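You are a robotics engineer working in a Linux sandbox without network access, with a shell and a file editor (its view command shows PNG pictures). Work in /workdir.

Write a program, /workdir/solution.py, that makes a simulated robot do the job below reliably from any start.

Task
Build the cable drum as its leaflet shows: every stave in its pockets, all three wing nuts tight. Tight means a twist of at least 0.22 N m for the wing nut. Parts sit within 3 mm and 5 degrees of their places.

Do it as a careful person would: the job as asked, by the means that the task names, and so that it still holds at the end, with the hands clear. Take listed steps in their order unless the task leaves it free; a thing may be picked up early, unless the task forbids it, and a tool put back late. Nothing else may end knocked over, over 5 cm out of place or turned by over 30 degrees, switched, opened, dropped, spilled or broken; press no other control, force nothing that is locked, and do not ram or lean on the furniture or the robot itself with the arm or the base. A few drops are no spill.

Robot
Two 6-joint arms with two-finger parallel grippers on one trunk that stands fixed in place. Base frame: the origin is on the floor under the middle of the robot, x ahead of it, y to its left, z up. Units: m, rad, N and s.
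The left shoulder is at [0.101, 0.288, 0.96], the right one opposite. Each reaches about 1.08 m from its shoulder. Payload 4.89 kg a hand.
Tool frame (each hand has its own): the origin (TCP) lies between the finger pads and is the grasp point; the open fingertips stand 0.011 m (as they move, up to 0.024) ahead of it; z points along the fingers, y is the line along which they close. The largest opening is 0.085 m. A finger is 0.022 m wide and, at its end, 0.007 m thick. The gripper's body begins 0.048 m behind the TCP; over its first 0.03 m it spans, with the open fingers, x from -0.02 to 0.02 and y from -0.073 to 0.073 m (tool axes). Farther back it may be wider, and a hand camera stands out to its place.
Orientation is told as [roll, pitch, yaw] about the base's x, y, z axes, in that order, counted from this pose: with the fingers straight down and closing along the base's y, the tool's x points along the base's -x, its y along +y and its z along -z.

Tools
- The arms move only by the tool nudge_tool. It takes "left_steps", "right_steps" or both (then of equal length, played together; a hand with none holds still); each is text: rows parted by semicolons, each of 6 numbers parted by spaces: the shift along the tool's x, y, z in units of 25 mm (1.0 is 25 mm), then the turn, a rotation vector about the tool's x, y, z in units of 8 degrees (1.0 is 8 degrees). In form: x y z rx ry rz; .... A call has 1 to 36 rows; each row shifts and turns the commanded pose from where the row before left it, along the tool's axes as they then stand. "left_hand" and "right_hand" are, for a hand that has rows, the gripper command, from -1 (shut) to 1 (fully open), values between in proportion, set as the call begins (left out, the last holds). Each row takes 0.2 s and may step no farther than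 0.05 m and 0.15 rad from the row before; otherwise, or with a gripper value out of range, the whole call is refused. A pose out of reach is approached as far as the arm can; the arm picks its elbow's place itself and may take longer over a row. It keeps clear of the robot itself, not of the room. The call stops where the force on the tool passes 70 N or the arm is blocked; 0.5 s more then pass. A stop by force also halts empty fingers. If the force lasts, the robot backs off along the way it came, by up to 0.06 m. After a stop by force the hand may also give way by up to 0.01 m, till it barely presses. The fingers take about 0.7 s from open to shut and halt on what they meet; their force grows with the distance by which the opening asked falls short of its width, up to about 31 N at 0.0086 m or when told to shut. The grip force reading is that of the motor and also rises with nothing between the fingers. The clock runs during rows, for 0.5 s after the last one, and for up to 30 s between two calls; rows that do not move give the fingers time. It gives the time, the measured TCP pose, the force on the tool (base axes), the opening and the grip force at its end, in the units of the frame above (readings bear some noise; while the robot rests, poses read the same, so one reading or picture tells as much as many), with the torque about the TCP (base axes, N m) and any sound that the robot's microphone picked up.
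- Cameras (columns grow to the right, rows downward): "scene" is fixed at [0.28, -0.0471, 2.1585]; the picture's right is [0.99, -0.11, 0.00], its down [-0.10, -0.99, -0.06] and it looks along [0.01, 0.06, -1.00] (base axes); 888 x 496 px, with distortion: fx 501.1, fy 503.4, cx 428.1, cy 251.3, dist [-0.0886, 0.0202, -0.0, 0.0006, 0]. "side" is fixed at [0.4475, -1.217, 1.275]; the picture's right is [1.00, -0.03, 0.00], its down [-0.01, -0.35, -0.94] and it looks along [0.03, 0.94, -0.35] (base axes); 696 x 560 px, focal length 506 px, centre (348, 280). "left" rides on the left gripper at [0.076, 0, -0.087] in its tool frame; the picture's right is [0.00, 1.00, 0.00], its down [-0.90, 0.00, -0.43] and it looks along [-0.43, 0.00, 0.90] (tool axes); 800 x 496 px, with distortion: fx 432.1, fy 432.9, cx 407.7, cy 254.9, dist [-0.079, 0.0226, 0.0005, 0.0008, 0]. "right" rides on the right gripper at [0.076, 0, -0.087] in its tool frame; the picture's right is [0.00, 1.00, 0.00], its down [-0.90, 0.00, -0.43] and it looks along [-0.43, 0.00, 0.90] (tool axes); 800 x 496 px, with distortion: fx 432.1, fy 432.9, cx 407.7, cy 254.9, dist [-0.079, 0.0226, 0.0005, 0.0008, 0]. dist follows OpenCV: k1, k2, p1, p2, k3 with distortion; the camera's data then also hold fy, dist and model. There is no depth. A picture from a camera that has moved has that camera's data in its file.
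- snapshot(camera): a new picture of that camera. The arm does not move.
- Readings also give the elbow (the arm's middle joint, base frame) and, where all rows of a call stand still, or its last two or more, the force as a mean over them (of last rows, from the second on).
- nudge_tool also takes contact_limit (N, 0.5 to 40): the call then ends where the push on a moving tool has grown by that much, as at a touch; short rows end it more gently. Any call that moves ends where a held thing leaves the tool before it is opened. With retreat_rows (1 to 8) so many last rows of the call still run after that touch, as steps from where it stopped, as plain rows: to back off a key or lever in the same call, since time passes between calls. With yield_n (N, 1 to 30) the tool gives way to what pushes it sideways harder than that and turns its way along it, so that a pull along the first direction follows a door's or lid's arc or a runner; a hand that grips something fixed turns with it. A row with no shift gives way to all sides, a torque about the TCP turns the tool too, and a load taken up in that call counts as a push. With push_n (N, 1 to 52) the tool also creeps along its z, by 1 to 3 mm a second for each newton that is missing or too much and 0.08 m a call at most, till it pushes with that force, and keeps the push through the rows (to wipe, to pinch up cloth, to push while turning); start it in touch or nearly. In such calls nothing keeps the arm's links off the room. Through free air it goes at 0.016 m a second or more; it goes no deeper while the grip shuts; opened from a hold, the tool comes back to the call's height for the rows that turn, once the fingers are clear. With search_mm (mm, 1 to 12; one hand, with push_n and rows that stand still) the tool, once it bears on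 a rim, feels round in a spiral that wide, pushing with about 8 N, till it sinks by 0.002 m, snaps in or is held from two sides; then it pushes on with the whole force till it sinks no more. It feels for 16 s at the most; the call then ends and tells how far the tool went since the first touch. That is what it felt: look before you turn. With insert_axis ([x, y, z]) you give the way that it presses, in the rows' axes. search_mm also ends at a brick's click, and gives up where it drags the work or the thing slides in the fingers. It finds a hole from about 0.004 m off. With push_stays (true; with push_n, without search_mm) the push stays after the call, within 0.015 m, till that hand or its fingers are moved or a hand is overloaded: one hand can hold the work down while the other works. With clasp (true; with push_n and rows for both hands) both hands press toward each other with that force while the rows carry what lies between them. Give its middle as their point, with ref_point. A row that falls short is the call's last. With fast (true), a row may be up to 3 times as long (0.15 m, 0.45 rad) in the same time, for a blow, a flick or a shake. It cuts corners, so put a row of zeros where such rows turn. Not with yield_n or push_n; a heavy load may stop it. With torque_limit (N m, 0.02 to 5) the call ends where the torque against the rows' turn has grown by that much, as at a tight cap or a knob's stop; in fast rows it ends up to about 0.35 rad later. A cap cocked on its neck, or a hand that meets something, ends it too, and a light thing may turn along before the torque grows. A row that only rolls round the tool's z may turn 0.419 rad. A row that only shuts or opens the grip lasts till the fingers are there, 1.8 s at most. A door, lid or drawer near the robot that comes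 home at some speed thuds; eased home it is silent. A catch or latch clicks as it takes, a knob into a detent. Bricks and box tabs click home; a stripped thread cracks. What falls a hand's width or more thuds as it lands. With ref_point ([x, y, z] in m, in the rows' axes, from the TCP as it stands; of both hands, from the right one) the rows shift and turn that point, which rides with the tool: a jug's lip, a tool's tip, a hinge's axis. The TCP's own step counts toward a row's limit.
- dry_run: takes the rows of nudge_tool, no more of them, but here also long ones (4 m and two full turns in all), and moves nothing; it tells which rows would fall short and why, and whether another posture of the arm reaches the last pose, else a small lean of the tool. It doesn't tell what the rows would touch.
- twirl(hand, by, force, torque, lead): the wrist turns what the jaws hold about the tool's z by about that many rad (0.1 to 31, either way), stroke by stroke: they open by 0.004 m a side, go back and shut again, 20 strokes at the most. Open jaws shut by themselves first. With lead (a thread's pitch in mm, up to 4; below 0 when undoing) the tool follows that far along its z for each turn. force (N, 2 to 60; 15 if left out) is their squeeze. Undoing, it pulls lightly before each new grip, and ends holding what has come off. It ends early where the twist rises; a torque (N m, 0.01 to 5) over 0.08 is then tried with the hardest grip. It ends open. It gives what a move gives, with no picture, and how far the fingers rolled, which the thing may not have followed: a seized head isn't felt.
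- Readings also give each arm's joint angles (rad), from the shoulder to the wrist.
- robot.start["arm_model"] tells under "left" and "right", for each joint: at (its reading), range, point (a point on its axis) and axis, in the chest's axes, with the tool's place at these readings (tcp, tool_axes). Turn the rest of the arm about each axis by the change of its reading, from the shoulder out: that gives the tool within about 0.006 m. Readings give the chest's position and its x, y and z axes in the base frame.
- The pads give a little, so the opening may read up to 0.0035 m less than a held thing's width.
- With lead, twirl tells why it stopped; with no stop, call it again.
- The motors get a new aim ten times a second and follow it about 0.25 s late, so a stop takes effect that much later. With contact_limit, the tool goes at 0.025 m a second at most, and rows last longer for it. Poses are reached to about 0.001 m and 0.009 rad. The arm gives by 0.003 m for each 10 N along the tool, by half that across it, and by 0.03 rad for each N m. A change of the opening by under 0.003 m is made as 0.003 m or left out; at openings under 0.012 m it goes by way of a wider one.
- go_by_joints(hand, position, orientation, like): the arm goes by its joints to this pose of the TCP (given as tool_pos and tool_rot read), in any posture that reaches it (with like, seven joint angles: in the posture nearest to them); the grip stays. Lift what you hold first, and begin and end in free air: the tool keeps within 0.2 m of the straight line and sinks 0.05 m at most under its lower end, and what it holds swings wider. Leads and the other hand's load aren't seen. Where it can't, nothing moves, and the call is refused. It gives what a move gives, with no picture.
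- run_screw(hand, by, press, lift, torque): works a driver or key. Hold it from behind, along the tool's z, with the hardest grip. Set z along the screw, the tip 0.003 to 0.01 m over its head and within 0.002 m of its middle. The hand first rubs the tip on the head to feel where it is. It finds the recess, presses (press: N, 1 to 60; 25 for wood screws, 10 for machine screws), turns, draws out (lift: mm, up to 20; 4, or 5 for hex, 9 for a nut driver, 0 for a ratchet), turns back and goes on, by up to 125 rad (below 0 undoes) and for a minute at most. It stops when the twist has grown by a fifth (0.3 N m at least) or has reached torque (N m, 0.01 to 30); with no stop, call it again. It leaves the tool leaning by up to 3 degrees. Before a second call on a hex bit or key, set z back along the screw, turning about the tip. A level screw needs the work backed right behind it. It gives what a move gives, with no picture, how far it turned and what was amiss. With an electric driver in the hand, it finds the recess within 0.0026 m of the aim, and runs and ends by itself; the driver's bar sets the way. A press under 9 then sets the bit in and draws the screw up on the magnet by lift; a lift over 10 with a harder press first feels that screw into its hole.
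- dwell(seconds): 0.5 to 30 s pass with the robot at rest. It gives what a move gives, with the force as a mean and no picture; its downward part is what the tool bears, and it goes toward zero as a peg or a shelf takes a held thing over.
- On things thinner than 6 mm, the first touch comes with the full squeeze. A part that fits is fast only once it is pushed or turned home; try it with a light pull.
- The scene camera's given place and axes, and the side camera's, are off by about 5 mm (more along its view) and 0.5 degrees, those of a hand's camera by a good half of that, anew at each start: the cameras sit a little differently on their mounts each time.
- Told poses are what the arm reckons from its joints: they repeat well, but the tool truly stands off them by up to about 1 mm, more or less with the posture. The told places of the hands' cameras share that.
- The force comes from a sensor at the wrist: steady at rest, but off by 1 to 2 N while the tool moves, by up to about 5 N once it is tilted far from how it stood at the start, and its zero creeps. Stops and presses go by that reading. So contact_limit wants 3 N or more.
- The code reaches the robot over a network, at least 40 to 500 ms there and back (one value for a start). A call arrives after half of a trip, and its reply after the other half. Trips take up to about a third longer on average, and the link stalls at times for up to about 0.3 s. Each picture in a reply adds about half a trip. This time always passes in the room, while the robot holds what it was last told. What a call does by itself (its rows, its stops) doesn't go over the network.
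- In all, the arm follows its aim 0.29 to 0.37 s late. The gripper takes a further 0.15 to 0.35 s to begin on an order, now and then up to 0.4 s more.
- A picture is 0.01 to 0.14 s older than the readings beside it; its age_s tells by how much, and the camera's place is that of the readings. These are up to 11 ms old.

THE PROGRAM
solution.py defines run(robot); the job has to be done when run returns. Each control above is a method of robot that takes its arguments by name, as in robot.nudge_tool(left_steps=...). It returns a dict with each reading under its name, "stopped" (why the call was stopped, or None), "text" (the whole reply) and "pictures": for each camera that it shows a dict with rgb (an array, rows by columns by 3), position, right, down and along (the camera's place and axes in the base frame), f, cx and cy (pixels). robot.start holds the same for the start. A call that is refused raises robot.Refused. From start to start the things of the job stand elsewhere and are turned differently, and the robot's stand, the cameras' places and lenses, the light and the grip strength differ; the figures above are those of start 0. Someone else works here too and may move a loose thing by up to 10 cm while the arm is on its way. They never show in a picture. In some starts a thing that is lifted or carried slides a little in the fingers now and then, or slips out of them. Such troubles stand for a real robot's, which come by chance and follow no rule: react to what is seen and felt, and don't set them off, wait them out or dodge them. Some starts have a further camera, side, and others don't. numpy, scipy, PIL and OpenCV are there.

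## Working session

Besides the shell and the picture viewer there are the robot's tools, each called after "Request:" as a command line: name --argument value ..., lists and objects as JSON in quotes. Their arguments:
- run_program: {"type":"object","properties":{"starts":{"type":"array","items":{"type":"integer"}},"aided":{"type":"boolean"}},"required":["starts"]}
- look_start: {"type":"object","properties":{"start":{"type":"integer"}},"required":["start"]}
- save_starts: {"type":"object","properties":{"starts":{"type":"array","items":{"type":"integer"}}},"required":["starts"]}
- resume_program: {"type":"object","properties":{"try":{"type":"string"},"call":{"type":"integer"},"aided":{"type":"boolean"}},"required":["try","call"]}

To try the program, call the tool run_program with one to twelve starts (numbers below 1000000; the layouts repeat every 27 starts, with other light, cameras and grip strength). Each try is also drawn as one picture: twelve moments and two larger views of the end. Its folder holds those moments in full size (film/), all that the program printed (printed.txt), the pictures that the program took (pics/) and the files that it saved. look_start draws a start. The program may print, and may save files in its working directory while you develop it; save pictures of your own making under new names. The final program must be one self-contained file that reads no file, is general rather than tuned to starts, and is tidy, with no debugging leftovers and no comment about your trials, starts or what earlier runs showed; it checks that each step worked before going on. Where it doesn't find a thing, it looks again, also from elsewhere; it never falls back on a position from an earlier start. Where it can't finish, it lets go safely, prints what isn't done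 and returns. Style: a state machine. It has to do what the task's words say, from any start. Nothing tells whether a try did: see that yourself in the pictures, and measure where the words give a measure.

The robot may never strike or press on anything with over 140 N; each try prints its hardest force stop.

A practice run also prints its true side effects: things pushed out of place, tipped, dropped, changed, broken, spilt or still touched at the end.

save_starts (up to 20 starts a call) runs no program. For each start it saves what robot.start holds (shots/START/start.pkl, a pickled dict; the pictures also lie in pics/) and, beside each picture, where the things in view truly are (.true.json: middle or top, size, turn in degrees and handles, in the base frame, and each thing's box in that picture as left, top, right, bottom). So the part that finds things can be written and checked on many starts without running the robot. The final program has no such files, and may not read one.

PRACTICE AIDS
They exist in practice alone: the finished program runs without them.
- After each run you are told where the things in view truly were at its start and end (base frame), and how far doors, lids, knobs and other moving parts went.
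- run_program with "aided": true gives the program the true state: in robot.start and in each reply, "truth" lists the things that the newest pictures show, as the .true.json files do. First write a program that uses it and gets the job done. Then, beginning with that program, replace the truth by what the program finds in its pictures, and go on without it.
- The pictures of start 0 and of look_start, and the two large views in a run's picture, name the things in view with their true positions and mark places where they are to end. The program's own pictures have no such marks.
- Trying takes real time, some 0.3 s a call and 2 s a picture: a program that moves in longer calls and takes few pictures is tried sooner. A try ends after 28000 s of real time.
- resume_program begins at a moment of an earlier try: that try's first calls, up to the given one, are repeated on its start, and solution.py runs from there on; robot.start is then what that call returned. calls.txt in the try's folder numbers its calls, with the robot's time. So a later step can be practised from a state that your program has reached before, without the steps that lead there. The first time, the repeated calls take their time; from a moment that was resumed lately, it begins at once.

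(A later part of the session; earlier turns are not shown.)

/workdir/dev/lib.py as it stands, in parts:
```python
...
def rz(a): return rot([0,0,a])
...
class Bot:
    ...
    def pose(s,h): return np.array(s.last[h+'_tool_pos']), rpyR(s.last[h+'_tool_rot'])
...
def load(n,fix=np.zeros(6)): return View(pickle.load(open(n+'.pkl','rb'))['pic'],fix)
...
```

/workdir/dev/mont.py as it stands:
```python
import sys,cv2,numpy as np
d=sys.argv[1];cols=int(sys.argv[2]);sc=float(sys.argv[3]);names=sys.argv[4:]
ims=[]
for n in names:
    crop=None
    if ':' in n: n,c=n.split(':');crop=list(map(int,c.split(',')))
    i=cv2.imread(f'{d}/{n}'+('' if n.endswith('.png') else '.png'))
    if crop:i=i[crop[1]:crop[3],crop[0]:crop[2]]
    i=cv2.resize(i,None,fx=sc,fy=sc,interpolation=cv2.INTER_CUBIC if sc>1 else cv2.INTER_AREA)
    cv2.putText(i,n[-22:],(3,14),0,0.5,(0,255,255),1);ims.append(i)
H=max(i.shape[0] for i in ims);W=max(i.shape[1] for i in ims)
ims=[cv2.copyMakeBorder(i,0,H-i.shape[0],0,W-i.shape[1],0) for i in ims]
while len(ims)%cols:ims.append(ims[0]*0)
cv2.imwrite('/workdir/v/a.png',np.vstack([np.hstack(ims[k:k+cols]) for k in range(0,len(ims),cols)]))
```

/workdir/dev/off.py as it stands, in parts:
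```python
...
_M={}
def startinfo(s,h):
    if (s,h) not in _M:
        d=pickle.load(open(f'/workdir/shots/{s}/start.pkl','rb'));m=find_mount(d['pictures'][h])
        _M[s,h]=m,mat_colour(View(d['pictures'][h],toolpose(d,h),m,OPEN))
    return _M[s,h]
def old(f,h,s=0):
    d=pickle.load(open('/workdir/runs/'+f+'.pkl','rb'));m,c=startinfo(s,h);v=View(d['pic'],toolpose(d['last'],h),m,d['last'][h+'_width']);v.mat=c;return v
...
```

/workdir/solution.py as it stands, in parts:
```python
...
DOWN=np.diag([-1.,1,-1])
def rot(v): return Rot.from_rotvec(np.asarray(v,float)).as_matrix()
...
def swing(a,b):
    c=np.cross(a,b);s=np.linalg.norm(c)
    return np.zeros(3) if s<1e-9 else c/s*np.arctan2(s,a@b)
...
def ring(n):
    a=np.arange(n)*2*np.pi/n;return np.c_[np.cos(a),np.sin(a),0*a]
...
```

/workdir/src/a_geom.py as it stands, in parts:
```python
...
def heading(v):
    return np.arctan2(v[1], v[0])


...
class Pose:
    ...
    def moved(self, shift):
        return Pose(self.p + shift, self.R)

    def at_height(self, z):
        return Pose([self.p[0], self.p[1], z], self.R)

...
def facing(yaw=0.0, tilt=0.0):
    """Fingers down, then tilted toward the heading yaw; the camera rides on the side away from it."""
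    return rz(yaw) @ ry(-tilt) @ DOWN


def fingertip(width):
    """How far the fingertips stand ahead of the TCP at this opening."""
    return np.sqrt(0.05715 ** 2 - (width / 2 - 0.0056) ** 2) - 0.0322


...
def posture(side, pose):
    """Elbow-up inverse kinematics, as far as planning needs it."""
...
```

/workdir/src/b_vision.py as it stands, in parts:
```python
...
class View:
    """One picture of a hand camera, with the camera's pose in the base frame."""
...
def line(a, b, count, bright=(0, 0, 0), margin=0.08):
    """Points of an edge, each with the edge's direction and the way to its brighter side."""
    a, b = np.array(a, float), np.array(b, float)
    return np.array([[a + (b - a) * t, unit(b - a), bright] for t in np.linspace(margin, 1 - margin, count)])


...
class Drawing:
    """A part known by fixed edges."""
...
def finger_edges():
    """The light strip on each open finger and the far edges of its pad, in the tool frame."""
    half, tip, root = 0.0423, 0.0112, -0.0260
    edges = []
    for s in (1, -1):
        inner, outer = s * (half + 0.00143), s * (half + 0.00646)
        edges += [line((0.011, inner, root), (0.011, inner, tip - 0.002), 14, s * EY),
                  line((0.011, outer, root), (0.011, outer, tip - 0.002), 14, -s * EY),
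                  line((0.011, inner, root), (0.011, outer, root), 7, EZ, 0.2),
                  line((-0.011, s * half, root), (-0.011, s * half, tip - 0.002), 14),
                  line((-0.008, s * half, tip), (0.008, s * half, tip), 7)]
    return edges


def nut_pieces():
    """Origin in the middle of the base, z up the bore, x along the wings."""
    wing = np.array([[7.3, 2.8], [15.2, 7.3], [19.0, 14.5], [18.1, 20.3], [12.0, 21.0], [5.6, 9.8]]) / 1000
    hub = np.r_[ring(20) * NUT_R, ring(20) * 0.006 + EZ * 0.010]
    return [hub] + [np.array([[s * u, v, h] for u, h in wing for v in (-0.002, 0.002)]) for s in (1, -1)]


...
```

View /workdir/v/a.png

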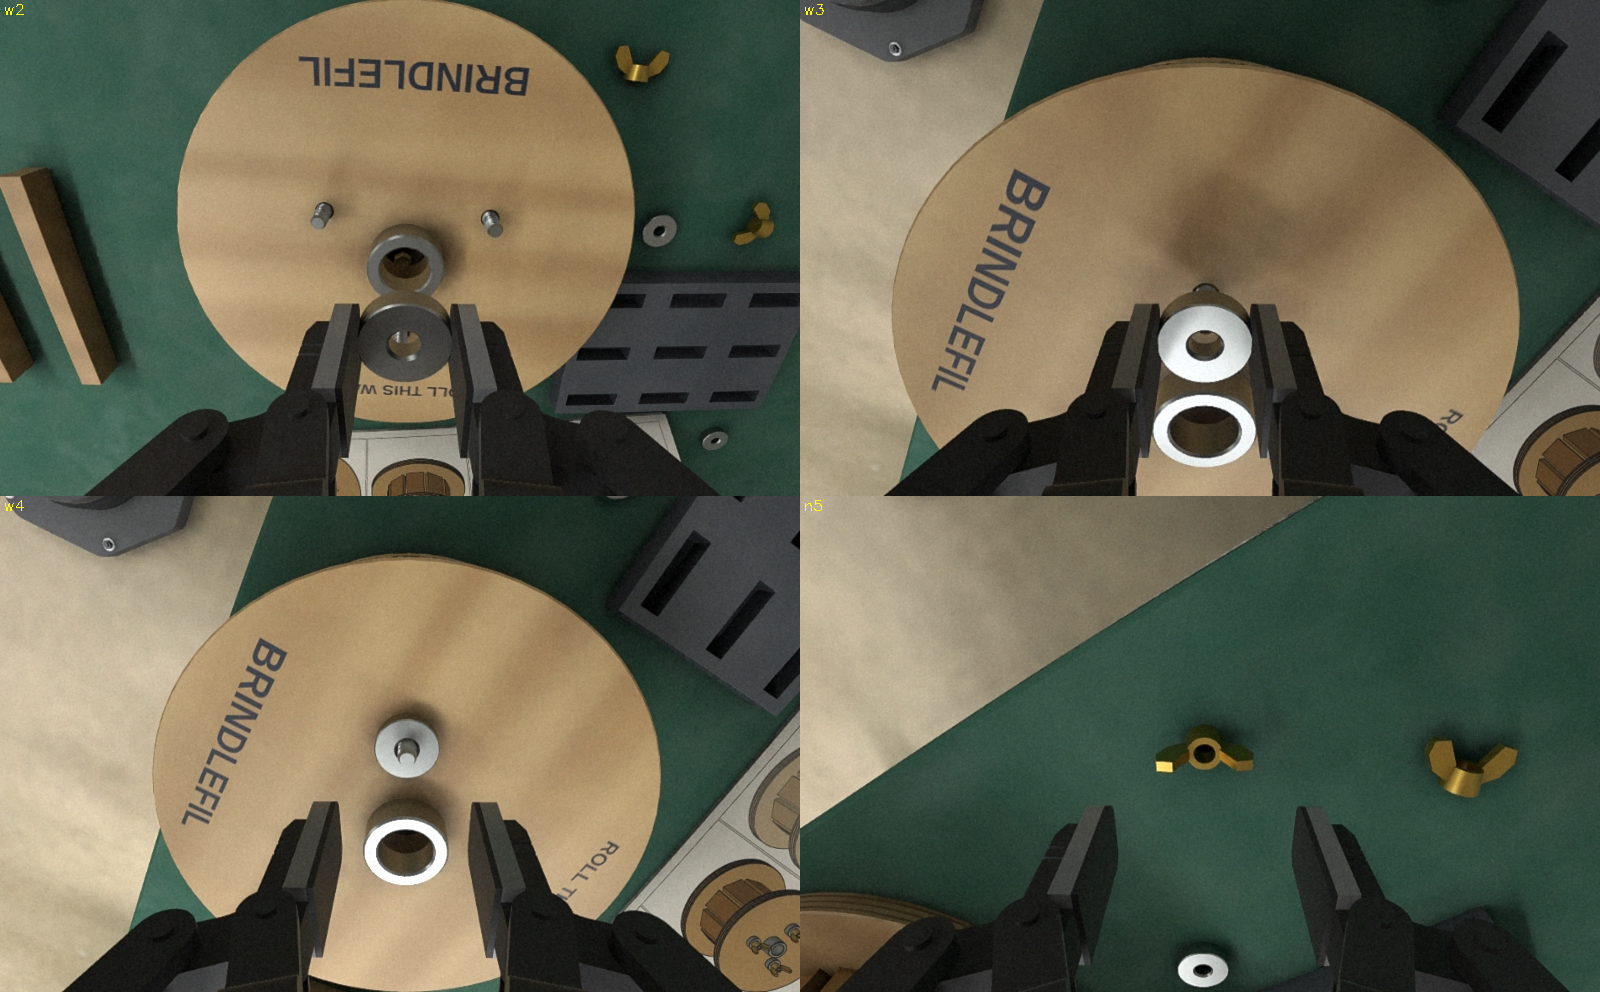

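```bash
cd /workdir; cat > /tmp/cal.py <<'EOF'
exec(open('/workdir/dev/off.py').read())
from scipy.optimize import least_squares
def fe(half,a,b,root,tip,x0,x1):
    edges=[]
    for s in (1,-1):
        inner,outer=s*(half+a),s*(half+b)
        edges += [line((x0, inner, root), (x0, inner, tip - 0.002), 14, s * EY),
                  line((x0, outer, root), (x0, outer, tip - 0.002), 14, -s * EY),
                  line((x0, inner, root), (x0, outer, root), 7, EZ, 0.2),
                  line((x1, s * half, root), (x1, s * half, tip - 0.002), 14),
                  line((-0.008, s * half, tip), (0.008, s * half, tip), 7)]
    return edges
def test(par):
    global FINGERS
    FINGERS=Drawing("colour",fe(*par),behind_fingers=False);_M.clear()
    m,_=startinfo(0,'right');dm=CAMERA.inv()@m
    print('mount',(dm.p*1000).round(2),(Rotation.from_matrix(dm.R).as_rotvec()*1000).round(2))
    out=[]
    for k in range(8):
        v=old(f'004_start0/fR{k}','right')
        f=fit([v],BASE,Pose([0.79415,-0.05777,0.755],rz(Y0)),[.01,.01,.01,0,0,.05],(6,3,2,2));out.append(np.r_[f.pose.p*1000,f.support])
    out=np.array(out);print(out.mean(0),out.std(0))
    ms=[]
    for s in range(0,27,2):
        for h in('left','right'):
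            m,_=startinfo(s,h)
            if m is None: print('none',s,h);continue
            dm=CAMERA.inv()@m;ms.append(np.r_[dm.p,Rotation.from_matrix(dm.R).as_rotvec()]*1000)
    ms=np.array(ms);print('mean',ms.mean(0),'std',ms.std(0))
import json
t=json.load(open('/workdir/shots/0/pics/000_scene.true.json')) if os.path.exists('/workdir/shots/0/pics/000_scene.true.json') else None
FINGERS=Drawing("colour",fe(0.0426,0.00144,0.0065,-0.0265,0.011,0.011,-0.011),behind_fingers=False)
v=old('004_start0/fR0','right')
best=max([(fit([v],BASE,Pose([0.79415,-0.05777,0.755],rz(a)),[.002,.002,.002,0,0,.05]),a) for a in deg(np.arange(0,40,4))],key=lambda t:t[0].support)
Y0=best[0].pose.yaw;print(Y0)
test((0.0426,0.00144,0.0065,-0.0265,0.011,0.011,-0.011))
for s in (0.993,0.986):
    test((0.0426*s,0.00144*s,0.0065*s,-0.087+s*(0.087-0.0265),-0.087+s*(0.087+0.011),0.076+s*(0.011-0.076),0.076+s*(-0.011-0.076)))
EOF
python3 /tmp/cal.py
```

```text
0.03219698971894039
mount [-1.13  0.09 -1.31] [0.72 1.71 1.94]
[794.3747 -58.053  754.2485   0.93  ] [0.6659 0.836  0.3478 0.0332]
mean [-0.0809 -0.7039 -0.1009 -0.0806  0.2304 -0.8554] std [1.5022 1.8338 2.8663 0.8192 1.2395 2.3915]
mount [-1.12  0.08 -1.3 ] [0.68 1.67 1.92]
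[794.3752 -58.0556 754.2497   0.9296] [0.6701 0.842  0.3523 0.0337]
mean [-0.0809 -0.6964 -0.1003 -0.0539  0.2383 -0.8512] std [1.4904 1.8217 2.8455 0.8283 1.2353 2.3811]
mount [-1.12  0.08 -1.29] [0.68 1.69 1.86]
[794.3771 -58.0544 754.2433   0.93  ] [0.6695 0.8434 0.3539 0.0334]
mean [-0.0801 -0.6865 -0.0984  0.0071  0.2311 -0.8597] std [1.4811 1.8103 2.8255 0.7912 1.228  2.3742]
```

```bash
cd /workdir; df -h . | tail -1; python3 - <<'EOF'
import re
s=open('src/b_vision.py').read()
s=s.replace("half, tip, root = 0.0423, 0.0112, -0.0260","half, tip, root = 0.0426, 0.011, -0.0265")
s=s.replace("s * (half + 0.00143), s * (half + 0.00646)","s * (half + 0.00144), s * (half + 0.0065)")
s=s.replace("ring(20) * 0.006 + EZ * 0.010]","ring(20) * 0.0064 + EZ * 0.0105]")
open('src/b_vision.py','w').write(s)
EOF
cat > src/c_arm.py <<'EOF'


# ---------------------------------------------------------------- the arms
class Trouble(Exception):
    """A step went wrong; the message says how."""


class Arm:
    def __init__(self, robot, side, readings):
        self.robot, self.side, self.readings = robot, side, readings
        self.mount, self.mat = CAMERA, None

    @property
    def pose(self):
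        turn = Rotation.from_euler("xyz", self.readings[self.side + "_tool_rot"]).as_matrix()
        return Pose(self.readings[self.side + "_tool_pos"], turn @ DOWN)

    @property
    def width(self):
        return self.readings[self.side + "_width"]

    def holds(self, width):
        return width - 0.004 < self.width < width + 0.002

    def call(self, control, **arguments):
        self.readings.update(getattr(self.robot, control)(**arguments))
        return self.readings["stopped"]

    def line(self, start, goal, step):
        """Poses along a straight line, with the wrist rolling the way that its range allows."""
        lean = swing(start.R[:, 2], goal.R[:, 2])
        roll = heading(((rot(lean) @ start.R).T @ goal.R)[:, 0])
        by_wrist = posture(self.side, goal).roll - posture(self.side, start).roll
        roll += 2 * np.pi * np.round((by_wrist - roll) / (2 * np.pi))
        count = int(np.ceil(max(1, np.linalg.norm(goal.p - start.p) / step, np.hypot(np.linalg.norm(lean), roll) / 0.14)))
        return [Pose(start.p + (goal.p - start.p) * t, rot(lean * t) @ start.R @ rz(roll * t))
                for t in np.arange(1, count + 1) / count]

    def play(self, poses, opening=None, **options):
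        """Send the poses as rows; gives the reason of a stop, or None."""
        if opening is not None:
            options[self.side + "_hand"] = float(np.clip(2 * opening / OPEN - 1, -1, 1))
        for first in range(0, len(poses), 36):
            batch = poses[first:first + 36]
            steps = [a.inv() @ b for a, b in zip([self.pose] + batch, batch)]
            rows = [np.r_[s.p / 0.025, Rotation.from_matrix(s.R).as_rotvec() / deg(8)] for s in steps]
            options[self.side + "_steps"] = ";".join(" ".join(f"{v:.5f}" for v in row) for row in rows)
            if self.call("nudge_tool", **options):
                return self.readings["stopped"]
        return None

    def move(self, *goals, opening=None, step=0.045, **options):
        poses = [self.pose]
        for goal in goals:
            poses += self.line(poses[-1], goal, step) + [goal]
        return self.play(poses[1:], opening, **options)

    def feel(self, goal, force):
        """Go slowly; True if the tool touched something on the way."""
        return bool(self.move(goal, step=0.003, contact_limit=force))

    def grip(self, opening):
        self.play([self.pose], opening)

    def picture(self):
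        return self.robot.snapshot(camera=self.side)["pictures"][self.side]

    def look(self):
        view = View(self.picture(), self.pose, self.mount, self.width)
        view.mat = self.mat
        return view
EOF
cat > dev/harness.py <<'EOF'


# ======== development harness
import pickle as _pk, os as _os, time as _time
np.set_printoptions(precision=4, suppress=True, linewidth=200)
def show(p): return (p.p*1000).round(2),np.degrees(Rotation.from_matrix(p.R).as_euler('xyz')).round(2)
class Logged:
    def __init__(s, robot):
        s._r=robot; s.start=robot.start; s.n=0; s.last=robot.start
        s.f=open('log.pkl','wb'); _pk.dump(('start',{},robot.start),s.f); s.f.flush()
    def __getattr__(s, name):
        def f(**k):
            r=getattr(s._r,name)(**k); s.n+=1
            q=dict(r); q['pictures']={c:{a:b for a,b in p.items() if a!='rgb'} for c,p in (r.get('pictures') or {}).items()}
            _pk.dump((name,k,q),s.f); s.f.flush(); s.last=r
            return r
        return f
def tell(a,tag=''):
    r=a.readings;h=a.side
    print(tag,(a.pose.p*1000).round(1),r[h+'_tool_rot'],'F',r[h+'_contact_force'],'T',r[h+'_wrist_torque'],'w',r[h+'_width'],r[h+'_finger_force'],'t',r['clock'],str(r['stopped'])[:60])
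EOF
cat > dev/build.py <<'EOF'
import sys,glob
s=''.join(open(f).read() for f in sorted(glob.glob('/workdir/src/*.py')))
if len(sys.argv)>1:
    s+=open('/workdir/dev/harness.py').read()
    for f in sys.argv[1:]: s+='\n'+open(f).read()
open('/workdir/solution.py','w').write(s)
compile(s,'solution.py','exec');print(len(s.splitlines()),'lines')
EOF
python3 - <<'EOF'
exec(open('/workdir/dev/off.py').read())
m,c=startinfo(0,'left');print(repr(list(map(float,m.p))),repr(list(map(float,Rotation.from_matrix(m.R).as_rotvec()))),c)
import pickle
d=pickle.load(open('/workdir/runs/006_start0/n5.pkl','rb'));print({k:v for k,v in d['read'].items() if k!='truth'});print(d['truth'])
EOF
```

```text
/dev/vda        252G  1.8G   80G   3% /
[0.07586529757236542, 0.0008214891970452402, -0.08357264591727359] [-0.35024654052692505, -0.3497976562317947, 1.5405467180502534] [0.633  1.     0.8222]
{'stopped': None, 'text': 'taken', 'taken': ''}
[{'name': 'bolted drum flange', 'centre': [0.735, -0.014, 0.806], 'size': [0.25, 0.25, 0.132], 'yaw': 27.0, 'tilt': 0, 'foot_top_z': [0.74, 0.872]}, {'name': 'bushed drum flange', 'centre': [0.735, -0.014, 0.854], 'size': [0.25, 0.25, 0.031], 'yaw': -93.0, 'tilt': 0, 'foot_top_z': [0.839, 0.87]}, {'name': 'drum stave', 'centre': [0.807, 0.008, 0.797], 'size': [0.046, 0.012, 0.1], 'yaw': -73.0, 'tilt': 0, 'foot_top_z': [0.747, 0.847]}, {'name': 'drum stave', 'centre': [0.776, 0.049, 0.797], 'size': [0.046, 0.012, 0.1], 'yaw': 147.0, 'tilt': 0, 'foot_top_z': [0.747, 0.847]}, {'name': 'drum stave', 'centre': [0.726, 0.06, 0.797], 'size': [0.046, 0.012, 0.1], 'yaw': -173.0, 'tilt': 0, 'foot_top_z': [0.747, 0.847]}, {'name': 'drum stave', 'centre': [0.68, 0.037, 0.797], 'size': [0.046, 0.012, 0.1], 'yaw': -133.0, 'tilt': 0, 'foot_top_z': [0.747, 0.847]}, {'name':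 'drum stave', 'centre': [0.659, -0.01, 0.797], 'size': [0.046, 0.012, 0.1], 'yaw': -93.0, 'tilt': 0, 'foot_top_z': [0.747, 0.847]}, {'name': 'drum stave', 'centre': [0.675, -0.059, 0.797], 'size': [0.046, 0.012, 0.1], 'yaw': 127.0, 'tilt': 0, 'foot_top_z': [0.747, 0.847]}, {'name': 'drum stave', 'centre': [0.719, -0.087, 0.797], 'size': [0.046, 0.012, 0.1], 'yaw': 167.0, 'tilt': 0, 'foot_top_z': [0.747, 0.847]}, {'name': 'drum stave', 'centre': [0.769, -0.08, 0.797], 'size': [0.046, 0.012, 0.1], 'yaw': -153.0, 'tilt': 0, 'foot_top_z': [0.747, 0.847]}, {'name': 'drum stave', 'centre': [0.804, -0.043, 0.797], 'size': [0.046, 0.012, 0.1], 'yaw': -113.0, 'tilt': 0, 'foot_top_z': [0.747, 0.847]}, {'name': 'thick washer', 'centre': [0.712, 0.03, 0.858], 'size': [0.028, 0.028, 0.008], 'yaw': 147.0, 'tilt': 0, 'foot_top_z': [0.854, 0.862]}, {'name': 'thick washer', 'centre': [0.762, 0.193, 0.744], 'size': [0.028, 0.028, 0.008], 'yaw': 95.0, 'tilt': 0, 'foot_top_z': [0.74, 0.748]}, {'name': 'thick washer', 'centre': [1.008, 0.323, 0.744], 'size': [0.028, 0.028, 0.008], 'yaw': -87.0, 'tilt': 0, 'foot_top_z': [0.74, 0.748]}, {'name': 'wing nut', 'centre': [0.756, 0.272, 0.748], 'size': [0.038, 0.016, 0.021], 'yaw': -17.0, 'tilt': 90, 'foot_top_z': [0.74, 0.756]}, {'name': 'wing nut', 'centre': [0.708, 0.351, 0.748], 'size': [0.038, 0.016, 0.021], 'yaw': -126.0, 'tilt': 90, 'foot_top_z': [0.74, 0.756]}]
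```

```bash
cd /workdir; cat > dev/e7.py <<'EOF'
def run(robot):
    print('can read:', _os.path.exists('/workdir/shots/0/start.pkl'), _os.getcwd())
    robot=Logged(robot);rd=dict(robot.start)
    print(list(rd))
    if 'left_tool_pos' not in rd: rd.update(robot.dwell(seconds=0.5))
    a=Arm(robot,'left',rd);a.mount=Pose([0.07586529757236542, 0.0008214891970452402, -0.08357264591727359],rot([-0.35024654052692505, -0.3497976562317947, 1.5405467180502534]));a.mat=np.array([0.633,1,0.8222])
    f=fit([a.look()],NUT,Pose([0.6494,0.2599,0.74],rz(deg(61))),[.005,.005,0,0,0,.1],(8,4,2));print(show(f.pose),f.support)
    g=Pose(f.pose.p+EZ*(0.0095+fingertip(NUT_SPAN)),facing(f.pose.yaw-np.pi/2))
    a.move(g,opening=0.05,step=0.02);tell(a)
    for k in range(2): a.move(g);tell(a,'again')
    f=fit([a.look()],NUT,f.pose,[.005,.005,0,0,0,.1],(8,4,2));print(show(f.pose),f.support)
    a.grip(0);tell(a)
    held=a.pose.inv()@f.pose
    a.move(a.pose.at_height(0.94));tell(a)
    f=fit([a.look()],NUT,a.pose@held,[.003,.003,0,0,0.02,.05],(8,4,2));print(show(held),show(a.pose.inv()@f.pose),f.support)
    held=a.pose.inv()@f.pose
    B=np.array([0.7120,0.0305,0.872])
    R=facing(deg(-62.6))
    off=R@held.p
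    a.move(Pose(B+EZ*0.03-off,R));tell(a);a.look()
    a.move(Pose(B+EZ*0.02-off,R));tell(a);a.look()
    g=Pose(B+EZ*0.003-off,R);print('goal',g.p)
    for k in range(3): a.move(g);tell(a,'again')
    a.look()
    print(a.feel(g.moved(-EZ*0.008),4));tell(a,'touch');a.look()
    print(robot.twirl(hand='left',by=7,force=15,lead=1.25)['text']);rd.update(robot.last);a.look()
    for k in range(2):
        print(robot.twirl(hand='left',by=20,force=15,lead=1.25,torque=0.3)['text']);rd.update(robot.last);a.look()
    a.move(a.pose.moved(EZ*0.03));a.look()
EOF
python3 dev/build.py dev/e7.py
```

```text
525 lines
```

Request:
resume_program --try "006_start0" --call 185 --aided true

```text
start 0: the program ran to its end; ended at 471 s after 26 calls; force stops 0; side effects: none; picture: runs/007_start0/film.png
truly, at the start (base frame, m): bolted drum flange middle [0.794, -0.058, 0.806], turned 12.0 degrees; bushed drum flange middle [0.81, -0.355, 0.783], turned -90.0 degrees; drum stave middle [0.82, 0.163, 0.796], turned -90.0 degrees; drum stave middle [0.82, 0.235, 0.796], turned -90.0 degrees; drum stave middle [0.82, 0.307, 0.796], turned -90.0 degrees; drum stave middle [0.875, 0.163, 0.796], turned -90.0 degrees; drum stave middle [0.875, 0.235, 0.796], turned -90.0 degrees; drum stave middle [0.875, 0.307, 0.796], turned -90.0 degrees; drum stave middle [0.93, 0.163, 0.796], turned -90.0 degrees; drum stave middle [0.93, 0.235, 0.796], turned -90.0 degrees; drum stave middle [0.93, 0.307, 0.796], turned -90.0 degrees; thick washer middle [0.706, 0.179, 0.744], turned -144.0 degrees; thick washer middle [0.762, 0.193, 0.744], turned 95.0 degrees; thick washer middle [1.008, 0.323, 0.744], turned -87.0 degrees; wing nut middle [0.756, 0.272, 0.748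], turned -17.0 degrees; wing nut middle [0.708, 0.351, 0.748], turned -126.0 degrees
truly, at the end (base frame, m): bolted drum flange middle [0.733, -0.007, 0.806], turned 27.0 degrees; bushed drum flange middle [0.733, -0.007, 0.854], turned -93.0 degrees; drum stave middle [0.805, 0.015, 0.797], turned -73.0 degrees; drum stave middle [0.774, 0.056, 0.797], turned 147.0 degrees; drum stave middle [0.724, 0.067, 0.797], turned -173.0 degrees; drum stave middle [0.678, 0.044, 0.797], turned -133.0 degrees; drum stave middle [0.658, -0.003, 0.797], turned -93.0 degrees; drum stave middle [0.674, -0.052, 0.797], turned 127.0 degrees; drum stave middle [0.717, -0.08, 0.797], turned 167.0 degrees; drum stave middle [0.768, -0.073, 0.797], turned -153.0 degrees; drum stave middle [0.802, -0.036, 0.797], turned -113.0 degrees; thick washer middle [0.711, 0.037, 0.858], turned 147.0 degrees; thick washer middle [1.008, 0.323, 0.744], turned -87.0 degrees; wing nut middle [0.708, 0.351, 0.748], turned -126.0 degrees; wing nut middle [0.711, 0.037, 0.872], turned 75.0 degrees; drum leaflet middle [1.078, 0.053, 0.873], turned -86.0 degrees
_pos: [0.7116, 0.0308, 0.9008]
left_tool_rot: [0.01, 0.005, -1.799]
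left_contact_force: [0.6, 0.3, -1.1]
left_mean force: [0.6, 0.37, -0.83]
left_wrist_torque: [-0.05, 0.08, -0.01]
left_width: 0.0552
left_finger_force: 0.1
left_joint angles: [0.363, 0.714, 0.0, 1.22, 1.944, 1.578, -1.438]
left_elbow: [0.318, 0.3149, 1.2812]
right_tool_pos: [0.55, -0.3999, 1.05]
right_tool_rot: [0.002, -0.002, 0.0]
right_contact_force: [-0.1, -0.3, 0.2]
right_mean force: [0.05, -0.54, 0.4]
right_wrist_torque: [0.04, -0.01, -0.02]
right_width: 0.0852
right_finger_force: 0.1
right_joint angles: [-0.237, -0.023, 0.0, 1.833, 1.812, 1.569, -0.237]
right_elbow: [0.052, -0.4112, 1.385]
chest position: [-0.0, -0.0001, 0.96]
chest axes: [[1.0, 0.0, 0.0], [0.0, 1.0, 0.0], [0.0, 0.0, 1.0]]
fingers rolled: 6.999
strokes: 4
clock: 392.8
left_tool_pos: [0.7114, 0.031, 0.8977]
left_tool_rot: [0.0, 0.012, -3.033]
left_contact_force: [0.6, 0.6, -0.5]
left_mean force: [0.38, 0.86, -0.38]
left_wrist_torque: [-0.08, 0.09, 0.01]
left_width: 0.0552
left_finger_force: 0.1
left_joint angles: [0.363, 0.716, 0.0, 1.225, 1.953, 1.578, -2.67]
left_elbow: [0.318, 0.3138, 1.2811]
right_tool_pos: [0.55, -0.3999, 1.05]
right_tool_rot: [0.002, -0.002, 0.0]
right_contact_force: [0.0, -0.2, -0.2]
right_mean force: [-0.04, -0.36, -0.03]
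right_wrist_torque: [0.01, 0.0, -0.02]
right_width: 0.0852
right_finger_force: 0.1
right_joint angles: [-0.237, -0.023, 0.0, 1.833, 1.812, 1.569, -0.237]
right_elbow: [0.052, -0.4112, 1.385]
chest position: [-0.0, -0.0001, 0.96]
chest axes: [[1.0, 0.0, 0.0], [0.0, 1.0, 0.0], [0.0, 0.0, 1.0]]
fingers rolled: 16.93
strokes: 6
clock: 470.1
left_tool_pos: [0.7113, 0.0311, 0.8938]
left_tool_rot: [0.007, 0.007, -1.895]
left_contact_force: [-0.9, 0.5, 0.3]
left_mean force: [-0.71, 0.82, 0.22]
left_wrist_torque: [-0.02, 0.07, 0.0]
left_width: 0.0164
left_finger_force: 30.6
left_joint angles: [0.363, 0.721, 0.0, 1.227, 1.955, 1.578, -1.532]
left_elbow: [0.3202, 0.3141, 1.2791]
right_tool_pos: [0.55, -0.3999, 1.0501]
right_tool_rot: [0.002, -0.002, 0.0]
right_contact_force: [0.0, -0.2, 0.1]
right_mean force: [-0.17, -0.25, -0.13]
right_wrist_torque: [0.02, -0.02, -0.03]
right_width: 0.0852
right_finger_force: 0.0
right_joint angles: [-0.237, -0.023, 0.0, 1.833, 1.812, 1.569, -0.237]
right_elbow: [0.052, -0.4112, 1.385]
chest position: [-0.0, -0.0001, 0.96]
chest axes: [[1.0, 0.0, 0.0], [0.0, 1.0, 0.0], [0.0, 0.0, 1.0]]
fingers rolled: 15.097
strokes: 6
stopped: the grip shut on nothing
```

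```bash
cd /workdir; head -18 runs/007_start0/printed.txt | cut -c1-400; grep -A30 -n "^clock" runs/007_start0/printed.txt | head -3; tail -27 runs/007_start0/calls.txt; ls runs/007_start0/pics/*.png; python3 dev/mont.py runs/007_start0/pics 3 1.5 $(ls runs/007_start0/pics | grep png | tail -n +2| sed 's/$/:230,150,590,450/')
```

```text
can read: True /workdir/runs/007_start0
['stopped', 'text', 'clock', 'left_tool_pos', 'left_tool_rot', 'left_contact_force', 'left_wrist_torque', 'left_width', 'left_finger_force', 'left_joint angles', 'left_elbow', 'right_tool_pos', 'right_tool_rot', 'right_contact_force', 'right_wrist_torque', 'right_width', 'right_finger_force', 'right_joint angles', 'right_elbow', "left joints allow a turn about the tool's z of", 'chest position', '
(array([649.42, 259.86, 740.  ]), array([ 0.  ,  0.  , 61.31])) 0.6436781609195402
 [648.9 260.2 772.5] [0.004, -0.003, -0.506] F [0.9, -0.5, 0.2] T [0.07, 0.14, 0.01] w 0.0496 0.0 t 281.0 None
again [649.9 259.2 773.4] [0.0, 0.005, -0.497] F [0.6, 0.6, 0.4] T [-0.09, 0.08, 0.0] w 0.0496 0.3 t 282.1 None
again [649.8 260.3 772.4] [-0.004, -0.007, -0.497] F [0.7, -0.1, 0.2] T [0.0, 0.1, 0.0] w 0.0496 0.0 t 283.1 None
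(array([649.54, 260.01, 740.  ]), array([ 0.  ,  0.  , 61.14])) 0.6581196581196581
 [649.8 260.2 772.4] [-0.004, -0.007, -0.497] F [0.8, 0.5, 0.2] T [-0.06, 0.11, 0.0] w 0.038 30.3 t 284.5 None
 [649.5 259.1 939.8] [-0.006, -0.007, -0.497] F [0.6, 1.0, -0.7] T [-0.13, 0.08, -0.01] w 0.038 30.3 t 286.2 None
(array([ 0.36, -0.16, 32.4 ]), array([-179.6 ,    0.23,   90.38])) (array([ 0.17, -0.05, 32.4 ]), array([-179.59,    0.34,   90.88])) 0.6559139784946236
 [710.9  30.5 933.4] [0.002, 0.002, -1.099] F [0.6, 0.6, -0.6] T [-0.09, 0.09, 0.0] w 0.038 31.2 t 288.3 None
 [712.4  30.2 924.8] [0.002, 0.002, -1.089] F [1.1, 0.9, -0.4] T [-0.12, 0.16, 0.0] w 0.038 30.5 t 289.5 None
goal [0.7121 0.0304 0.9074]
again [712.2  30.4 907.5] [0.002, 0.002, -1.089] F [0.4, 0.5, -0.2] T [-0.08, 0.06, 0.0] w 0.038 30.4 t 290.6 None
again [712.4  30.4 907.4] [-0.007, 0.0, -1.096] F [0.1, 0.1, -0.7] T [-0.02, 0.01, 0.01] w 0.038 31.3 t 291.7 None
again [712.3  30.3 907.5] [0.0, -0.005, -1.096] F [0.5, 0.8, -0.5] T [-0.11, 0.06, 0.0] w 0.038 30.7 t 292.8 None
True
touch [712.2  30.5 902.1] [0.005, 0.002, -1.088] F [0.7, -0.1, 0.4] T [0.01, 0.1, 0.02] w 0.038 31.1 t 294.2 stopped in row 4 (left hand): the force on the tool changed 
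19:clock: 325.1
20-left_tool_pos: [0.7116, 0.0308, 0.9008]
21-left_tool_rot: [0.01, 0.005, -1.799]
185 279.4 s nudge_tool
186 279.5 s snapshot
187 281.0 s nudge_tool
188 282.1 s nudge_tool
189 283.1 s nudge_tool
190 283.2 s snapshot
191 284.5 s nudge_tool
192 286.2 s nudge_tool
193 286.2 s snapshot
194 288.3 s nudge_tool
195 288.4 s snapshot
196 289.5 s nudge_tool
197 289.5 s snapshot
198 290.6 s nudge_tool
199 291.7 s nudge_tool
200 292.8 s nudge_tool
201 292.8 s snapshot
202 294.2 s nudge_tool
203 294.3 s snapshot
204 325.1 s twirl
205 325.2 s snapshot
206 392.8 s twirl
207 392.8 s snapshot
208 470.1 s twirl
209 470.1 s snapshot
210 471.1 s nudge_tool
211 471.1 s snapshot
runs/007_start0/pics/221_left.png
runs/007_start0/pics/225_left.png
runs/007_start0/pics/228_left.png
runs/007_start0/pics/231_left.png
runs/007_start0/pics/233_left.png
runs/007_start0/pics/237_left.png
runs/007_start0/pics/239_left.png
runs/007_start0/pics/242_left.png
runs/007_start0/pics/245_left.png
runs/007_start0/pics/248_left.png
runs/007_start0/pics/250_left.png
```

View /workdir/v/a.png

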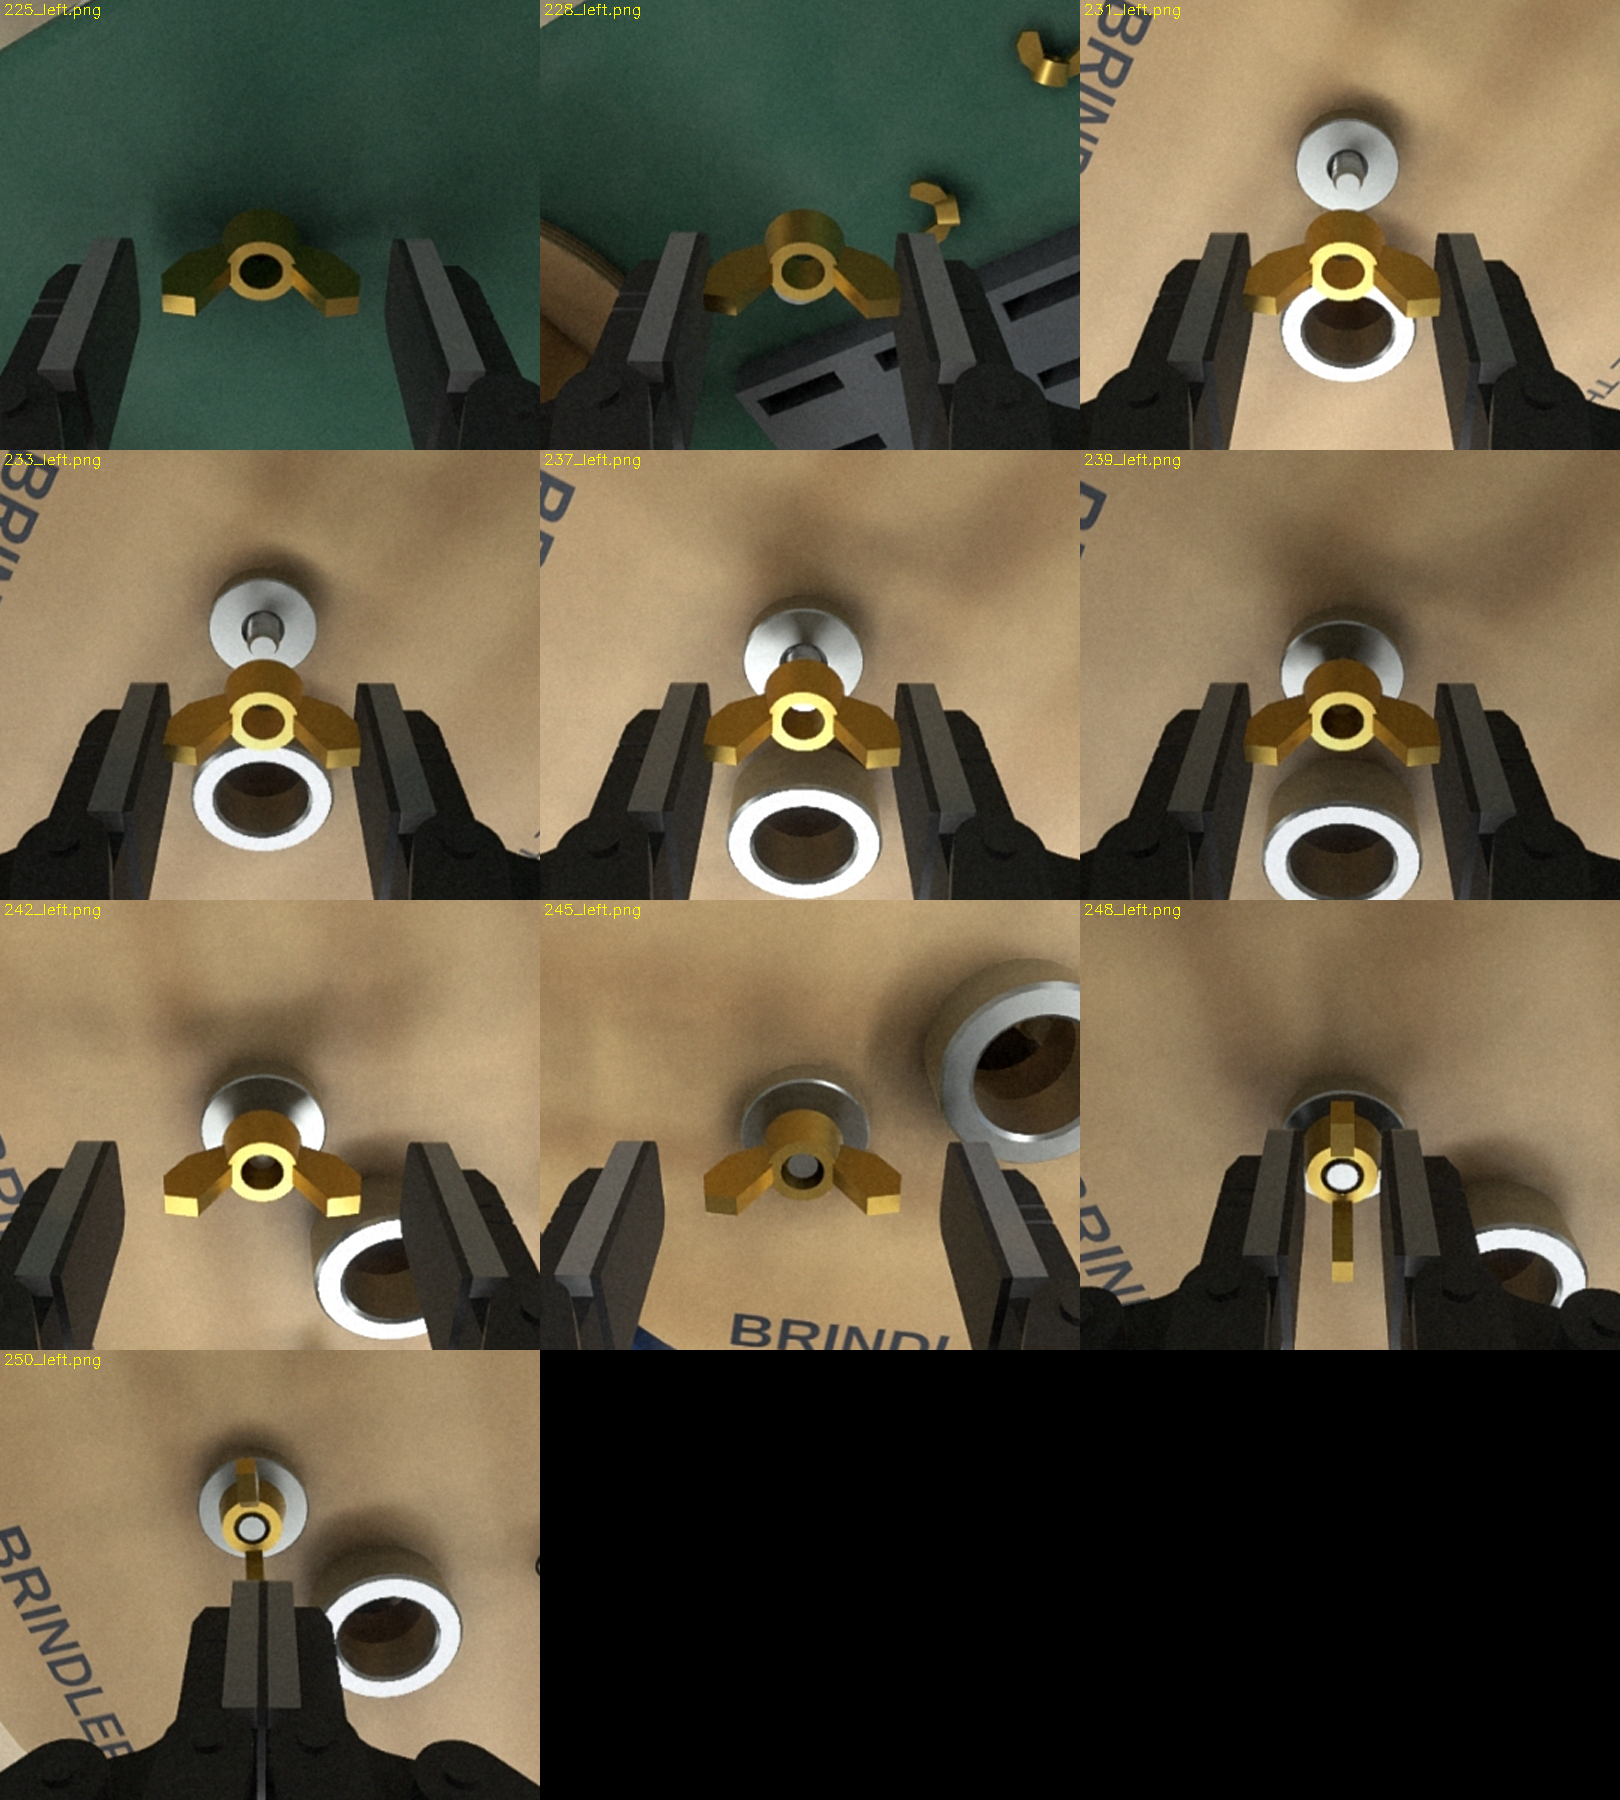

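```bash
cd /workdir; cat > dev/e8.py <<'EOF'
def run(robot):
    robot=Logged(robot);rd=dict(robot.start)
    a=Arm(robot,'left',rd);a.mount=Pose([0.07586529757236542, 0.0008214891970452402, -0.08357264591727359],rot([-0.35024654052692505, -0.3497976562317947, 1.5405467180502534]));a.mat=np.array([0.633,1,0.8222])
    N=Pose([0.6495,0.2600,0.74],rz(deg(61.2)))
    g=Pose(N.p+EZ*(0.011+fingertip(NUT_SPAN)),facing(N.yaw-np.pi/2))
    a.move(g,opening=0.05,step=0.02)
    a.grip(0)
    held=a.pose.inv()@N
    a.move(a.pose.at_height(0.94))
    B=np.array([0.7120,0.0305,0.872])
    R=facing(deg(80));off=R@held.p
    g=Pose(B+EZ*0.002-off,R)
    a.move(g.moved(EZ*0.02),g)
    for d in (0.001,0.0017,0.0024,0.0032,0):
        a.move(g.moved(EX*d))
        a.feel(g.moved(EX*d-EZ*0.008),4);tell(a,f'd {d} base {(a.pose@held).p-B}')
        if d: a.move(a.pose.at_height(g.p[2]))
    axis=a.pose.p.copy();z0=axis[2];print('roll',posture('left',a.pose).roll)
    def roll(angle,n,**k):
        s=a.pose;return a.play([s@Pose(R=rz(angle*t/n)) for t in range(1,n+1)],**k)
    a.move(a.pose.moved(-EZ*0.0006))
    done=0
    for k in range(11):
        st=roll(np.pi,8,torque_limit=0.1);tell(a,f'fwd{k}')
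        if st: break
        a.grip(0.047)
        if k%3==0:a.look()
        roll(-np.pi,8)
        a.move(Pose([axis[0],axis[1],z0-(k+1.5)*PITCH/2],facing(a.pose.yaw+np.pi)))
        a.grip(0);tell(a,'   grip')
    for k in range(60):
        st=roll(0.12 if abs(rd['left_wrist_torque'][2])<0.05 else 0.04,2);tell(a,'step')
        if abs(rd['left_wrist_torque'][2])>0.7 or posture('left',a.pose).roll>2.9: break
    a.look()
    a.grip(0.047);tell(a);a.look();a.move(a.pose.moved(EZ*0.03));a.look()
EOF
python3 dev/build.py dev/e8.py
```

```text
531 lines
```

Request:
resume_program --try "006_start0" --call 185 --aided true

```text
start 0: the program ran to its end; ended at 472 s after 143 calls; force stops 0; side effects: none; picture: runs/008_start0/film.png
truly, at the start (base frame, m): bolted drum flange middle [0.794, -0.058, 0.806], turned 12.0 degrees; bushed drum flange middle [0.81, -0.355, 0.783], turned -90.0 degrees; drum stave middle [0.82, 0.163, 0.796], turned -90.0 degrees; drum stave middle [0.82, 0.235, 0.796], turned -90.0 degrees; drum stave middle [0.82, 0.307, 0.796], turned -90.0 degrees; drum stave middle [0.875, 0.163, 0.796], turned -90.0 degrees; drum stave middle [0.875, 0.235, 0.796], turned -90.0 degrees; drum stave middle [0.875, 0.307, 0.796], turned -90.0 degrees; drum stave middle [0.93, 0.163, 0.796], turned -90.0 degrees; drum stave middle [0.93, 0.235, 0.796], turned -90.0 degrees; drum stave middle [0.93, 0.307, 0.796], turned -90.0 degrees; thick washer middle [0.706, 0.179, 0.744], turned -144.0 degrees; thick washer middle [0.762, 0.193, 0.744], turned 95.0 degrees; thick washer middle [1.008, 0.323, 0.744], turned -87.0 degrees; wing nut middle [0.756, 0.272, 0.748], turned -17.0 degrees; wing nut middle [0.708, 0.351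, 0.748], turned -126.0 degrees
truly, at the end (base frame, m): bolted drum flange middle [0.735, -0.014, 0.806], turned 27.0 degrees; bushed drum flange middle [0.734, -0.014, 0.854], turned -93.0 degrees; drum stave middle [0.659, -0.01, 0.797], turned -93.0 degrees; drum stave middle [0.675, -0.059, 0.797], turned 127.0 degrees; drum stave middle [0.718, -0.087, 0.797], turned 167.0 degrees; drum stave middle [0.769, -0.08, 0.797], turned -153.0 degrees; drum stave middle [0.804, -0.043, 0.797], turned -113.0 degrees; thick washer middle [0.711, 0.03, 0.858], turned 144.0 degrees; thick washer middle [1.008, 0.323, 0.744], turned -87.0 degrees; wing nut middle [0.712, 0.031, 0.872], turned 131.0 degrees; drum leaflet middle [1.078, 0.053, 0.873], turned -86.0 degrees
30.6 895.8] [0.0, -0.005, -1.562] F [0.0, 0.3, -4.1] T [-0.04, 0.03, 0.09] w 0.038 30.6 t 446.8 None
step [711.7  30.6 895.7] [0.0, -0.005, -1.604] F [-0.1, 0.3, -2.9] T [-0.03, 0.27, 0.12] w 0.038 30.7 t 447.9 None
step [711.7  30.7 895.7] [0.0, -0.007, -1.644] F [-0.7, -0.1, -3.7] T [0.01, 0.0, 0.11] w 0.038 30.7 t 449.0 None
step [711.7  30.5 895.7] [0.0, 0.0, -1.682] F [-0.5, 0.1, -4.0] T [-0.01, 0.03, 0.11] w 0.038 31.1 t 450.1 None
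step [711.7  30.6 895.7] [0.002, 0.0, -1.723] F [-0.8, 0.1, -3.4] T [-0.03, 0.07, 0.15] w 0.038 30.8 t 451.1 None
step [711.8  30.8 895.8] [0.0, 0.0, -1.768] F [-0.2, 0.4, -3.5] T [-0.06, 0.05, 0.12] w 0.038 30.9 t 452.2 None
step [711.8  30.8 895.8] [0.0, -0.002, -1.803] F [0.4, 0.4, -4.3] T [-0.05, 0.08, 0.11] w 0.038 30.7 t 453.2 None
step [711.8  30.8 895.8] [0.0, -0.002, -1.846] F [-0.5, 0.8, -3.2] T [-0.1, 0.02, 0.12] w 0.038 31.2 t 454.3 None
step [711.8  30.8 895.8] [0.002, 0.0, -1.883] F [0.2, 0.1, -4.2] T [-0.06, 0.1, 0.17] w 0.038 30.8 t 455.4 None
step [712.2  31.1 895.8] [0.002, -0.002, -1.925] F [-2.5, 2.1, -2.9] T [-0.03, 0.06, 0.09] w 0.038 30.6 t 456.4 None
step [712.2  31.1 895.8] [0.002, -0.002, -1.97] F [-0.8, 0.7, -3.5] T [-0.06, 0.01, 0.14] w 0.038 30.6 t 457.5 None
step [712.2  31.1 895.8] [0.001, -0.001, -2.004] F [-0.8, 0.6, -3.0] T [-0.05, 0.03, 0.13] w 0.038 31.0 t 458.5 None
step [712.2  31.1 895.8] [0.002, -0.002, -2.047] F [0.0, 0.7, -3.5] T [-0.09, 0.17, 0.16] w 0.038 30.9 t 459.6 None
step [712.2  31.1 895.7] [0.002, -0.002, -2.082] F [-0.6, 0.5, -3.5] T [-0.06, 0.01, 0.18] w 0.038 30.7 t 460.6 None
step [712.1  31.1 895.7] [0.001, 0.0, -2.126] F [1.1, -0.1, -3.8] T [-0.01, 0.27, 0.16] w 0.038 30.8 t 461.7 None
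step [712.1  31.1 895.7] [0.004, 0.0, -2.163] F [0.5, 0.2, -4.3] T [-0.05, 0.07, 0.19] w 0.038 30.2 t 462.8 None
step [712.1  31.1 895.7] [0.003, 0.0, -2.204] F [0.0, 0.5, -4.3] T [-0.09, 0.06, 0.17] w 0.038 31.3 t 463.8 None
step [712.1  31.2 895.7] [0.003, 0.0, -2.248] F [-0.4, 0.8, -3.9] T [-0.14, 0.05, 0.19] w 0.038 30.7 t 464.9 None
step [712.1  31.2 895.7] [0.004, 0.0, -2.283] F [0.4, 0.6, -4.4] T [-0.11, 0.05, 0.18] w 0.038 31.1 t 466.0 None
step [712.1  31.2 895.7] [0.003, -0.002, -2.327] F [-0.5, 0.6, -3.4] T [-0.05, 0.01, 0.22] w 0.038 30.5 t 467.0 None
step [712.1  31.3 895.7] [0.004, -0.002, -2.365] F [0.0, 1.0, -3.4] T [-0.17, 0.01, 0.22] w 0.038 31.3 t 468.1 None
 [711.8  31.1 896.7] [0.004, -0.003, -2.375] F [0.4, 0.0, -1.0] T [0.0, 0.05, 0.0] w 0.0476 0.0 t 470.3 None
```

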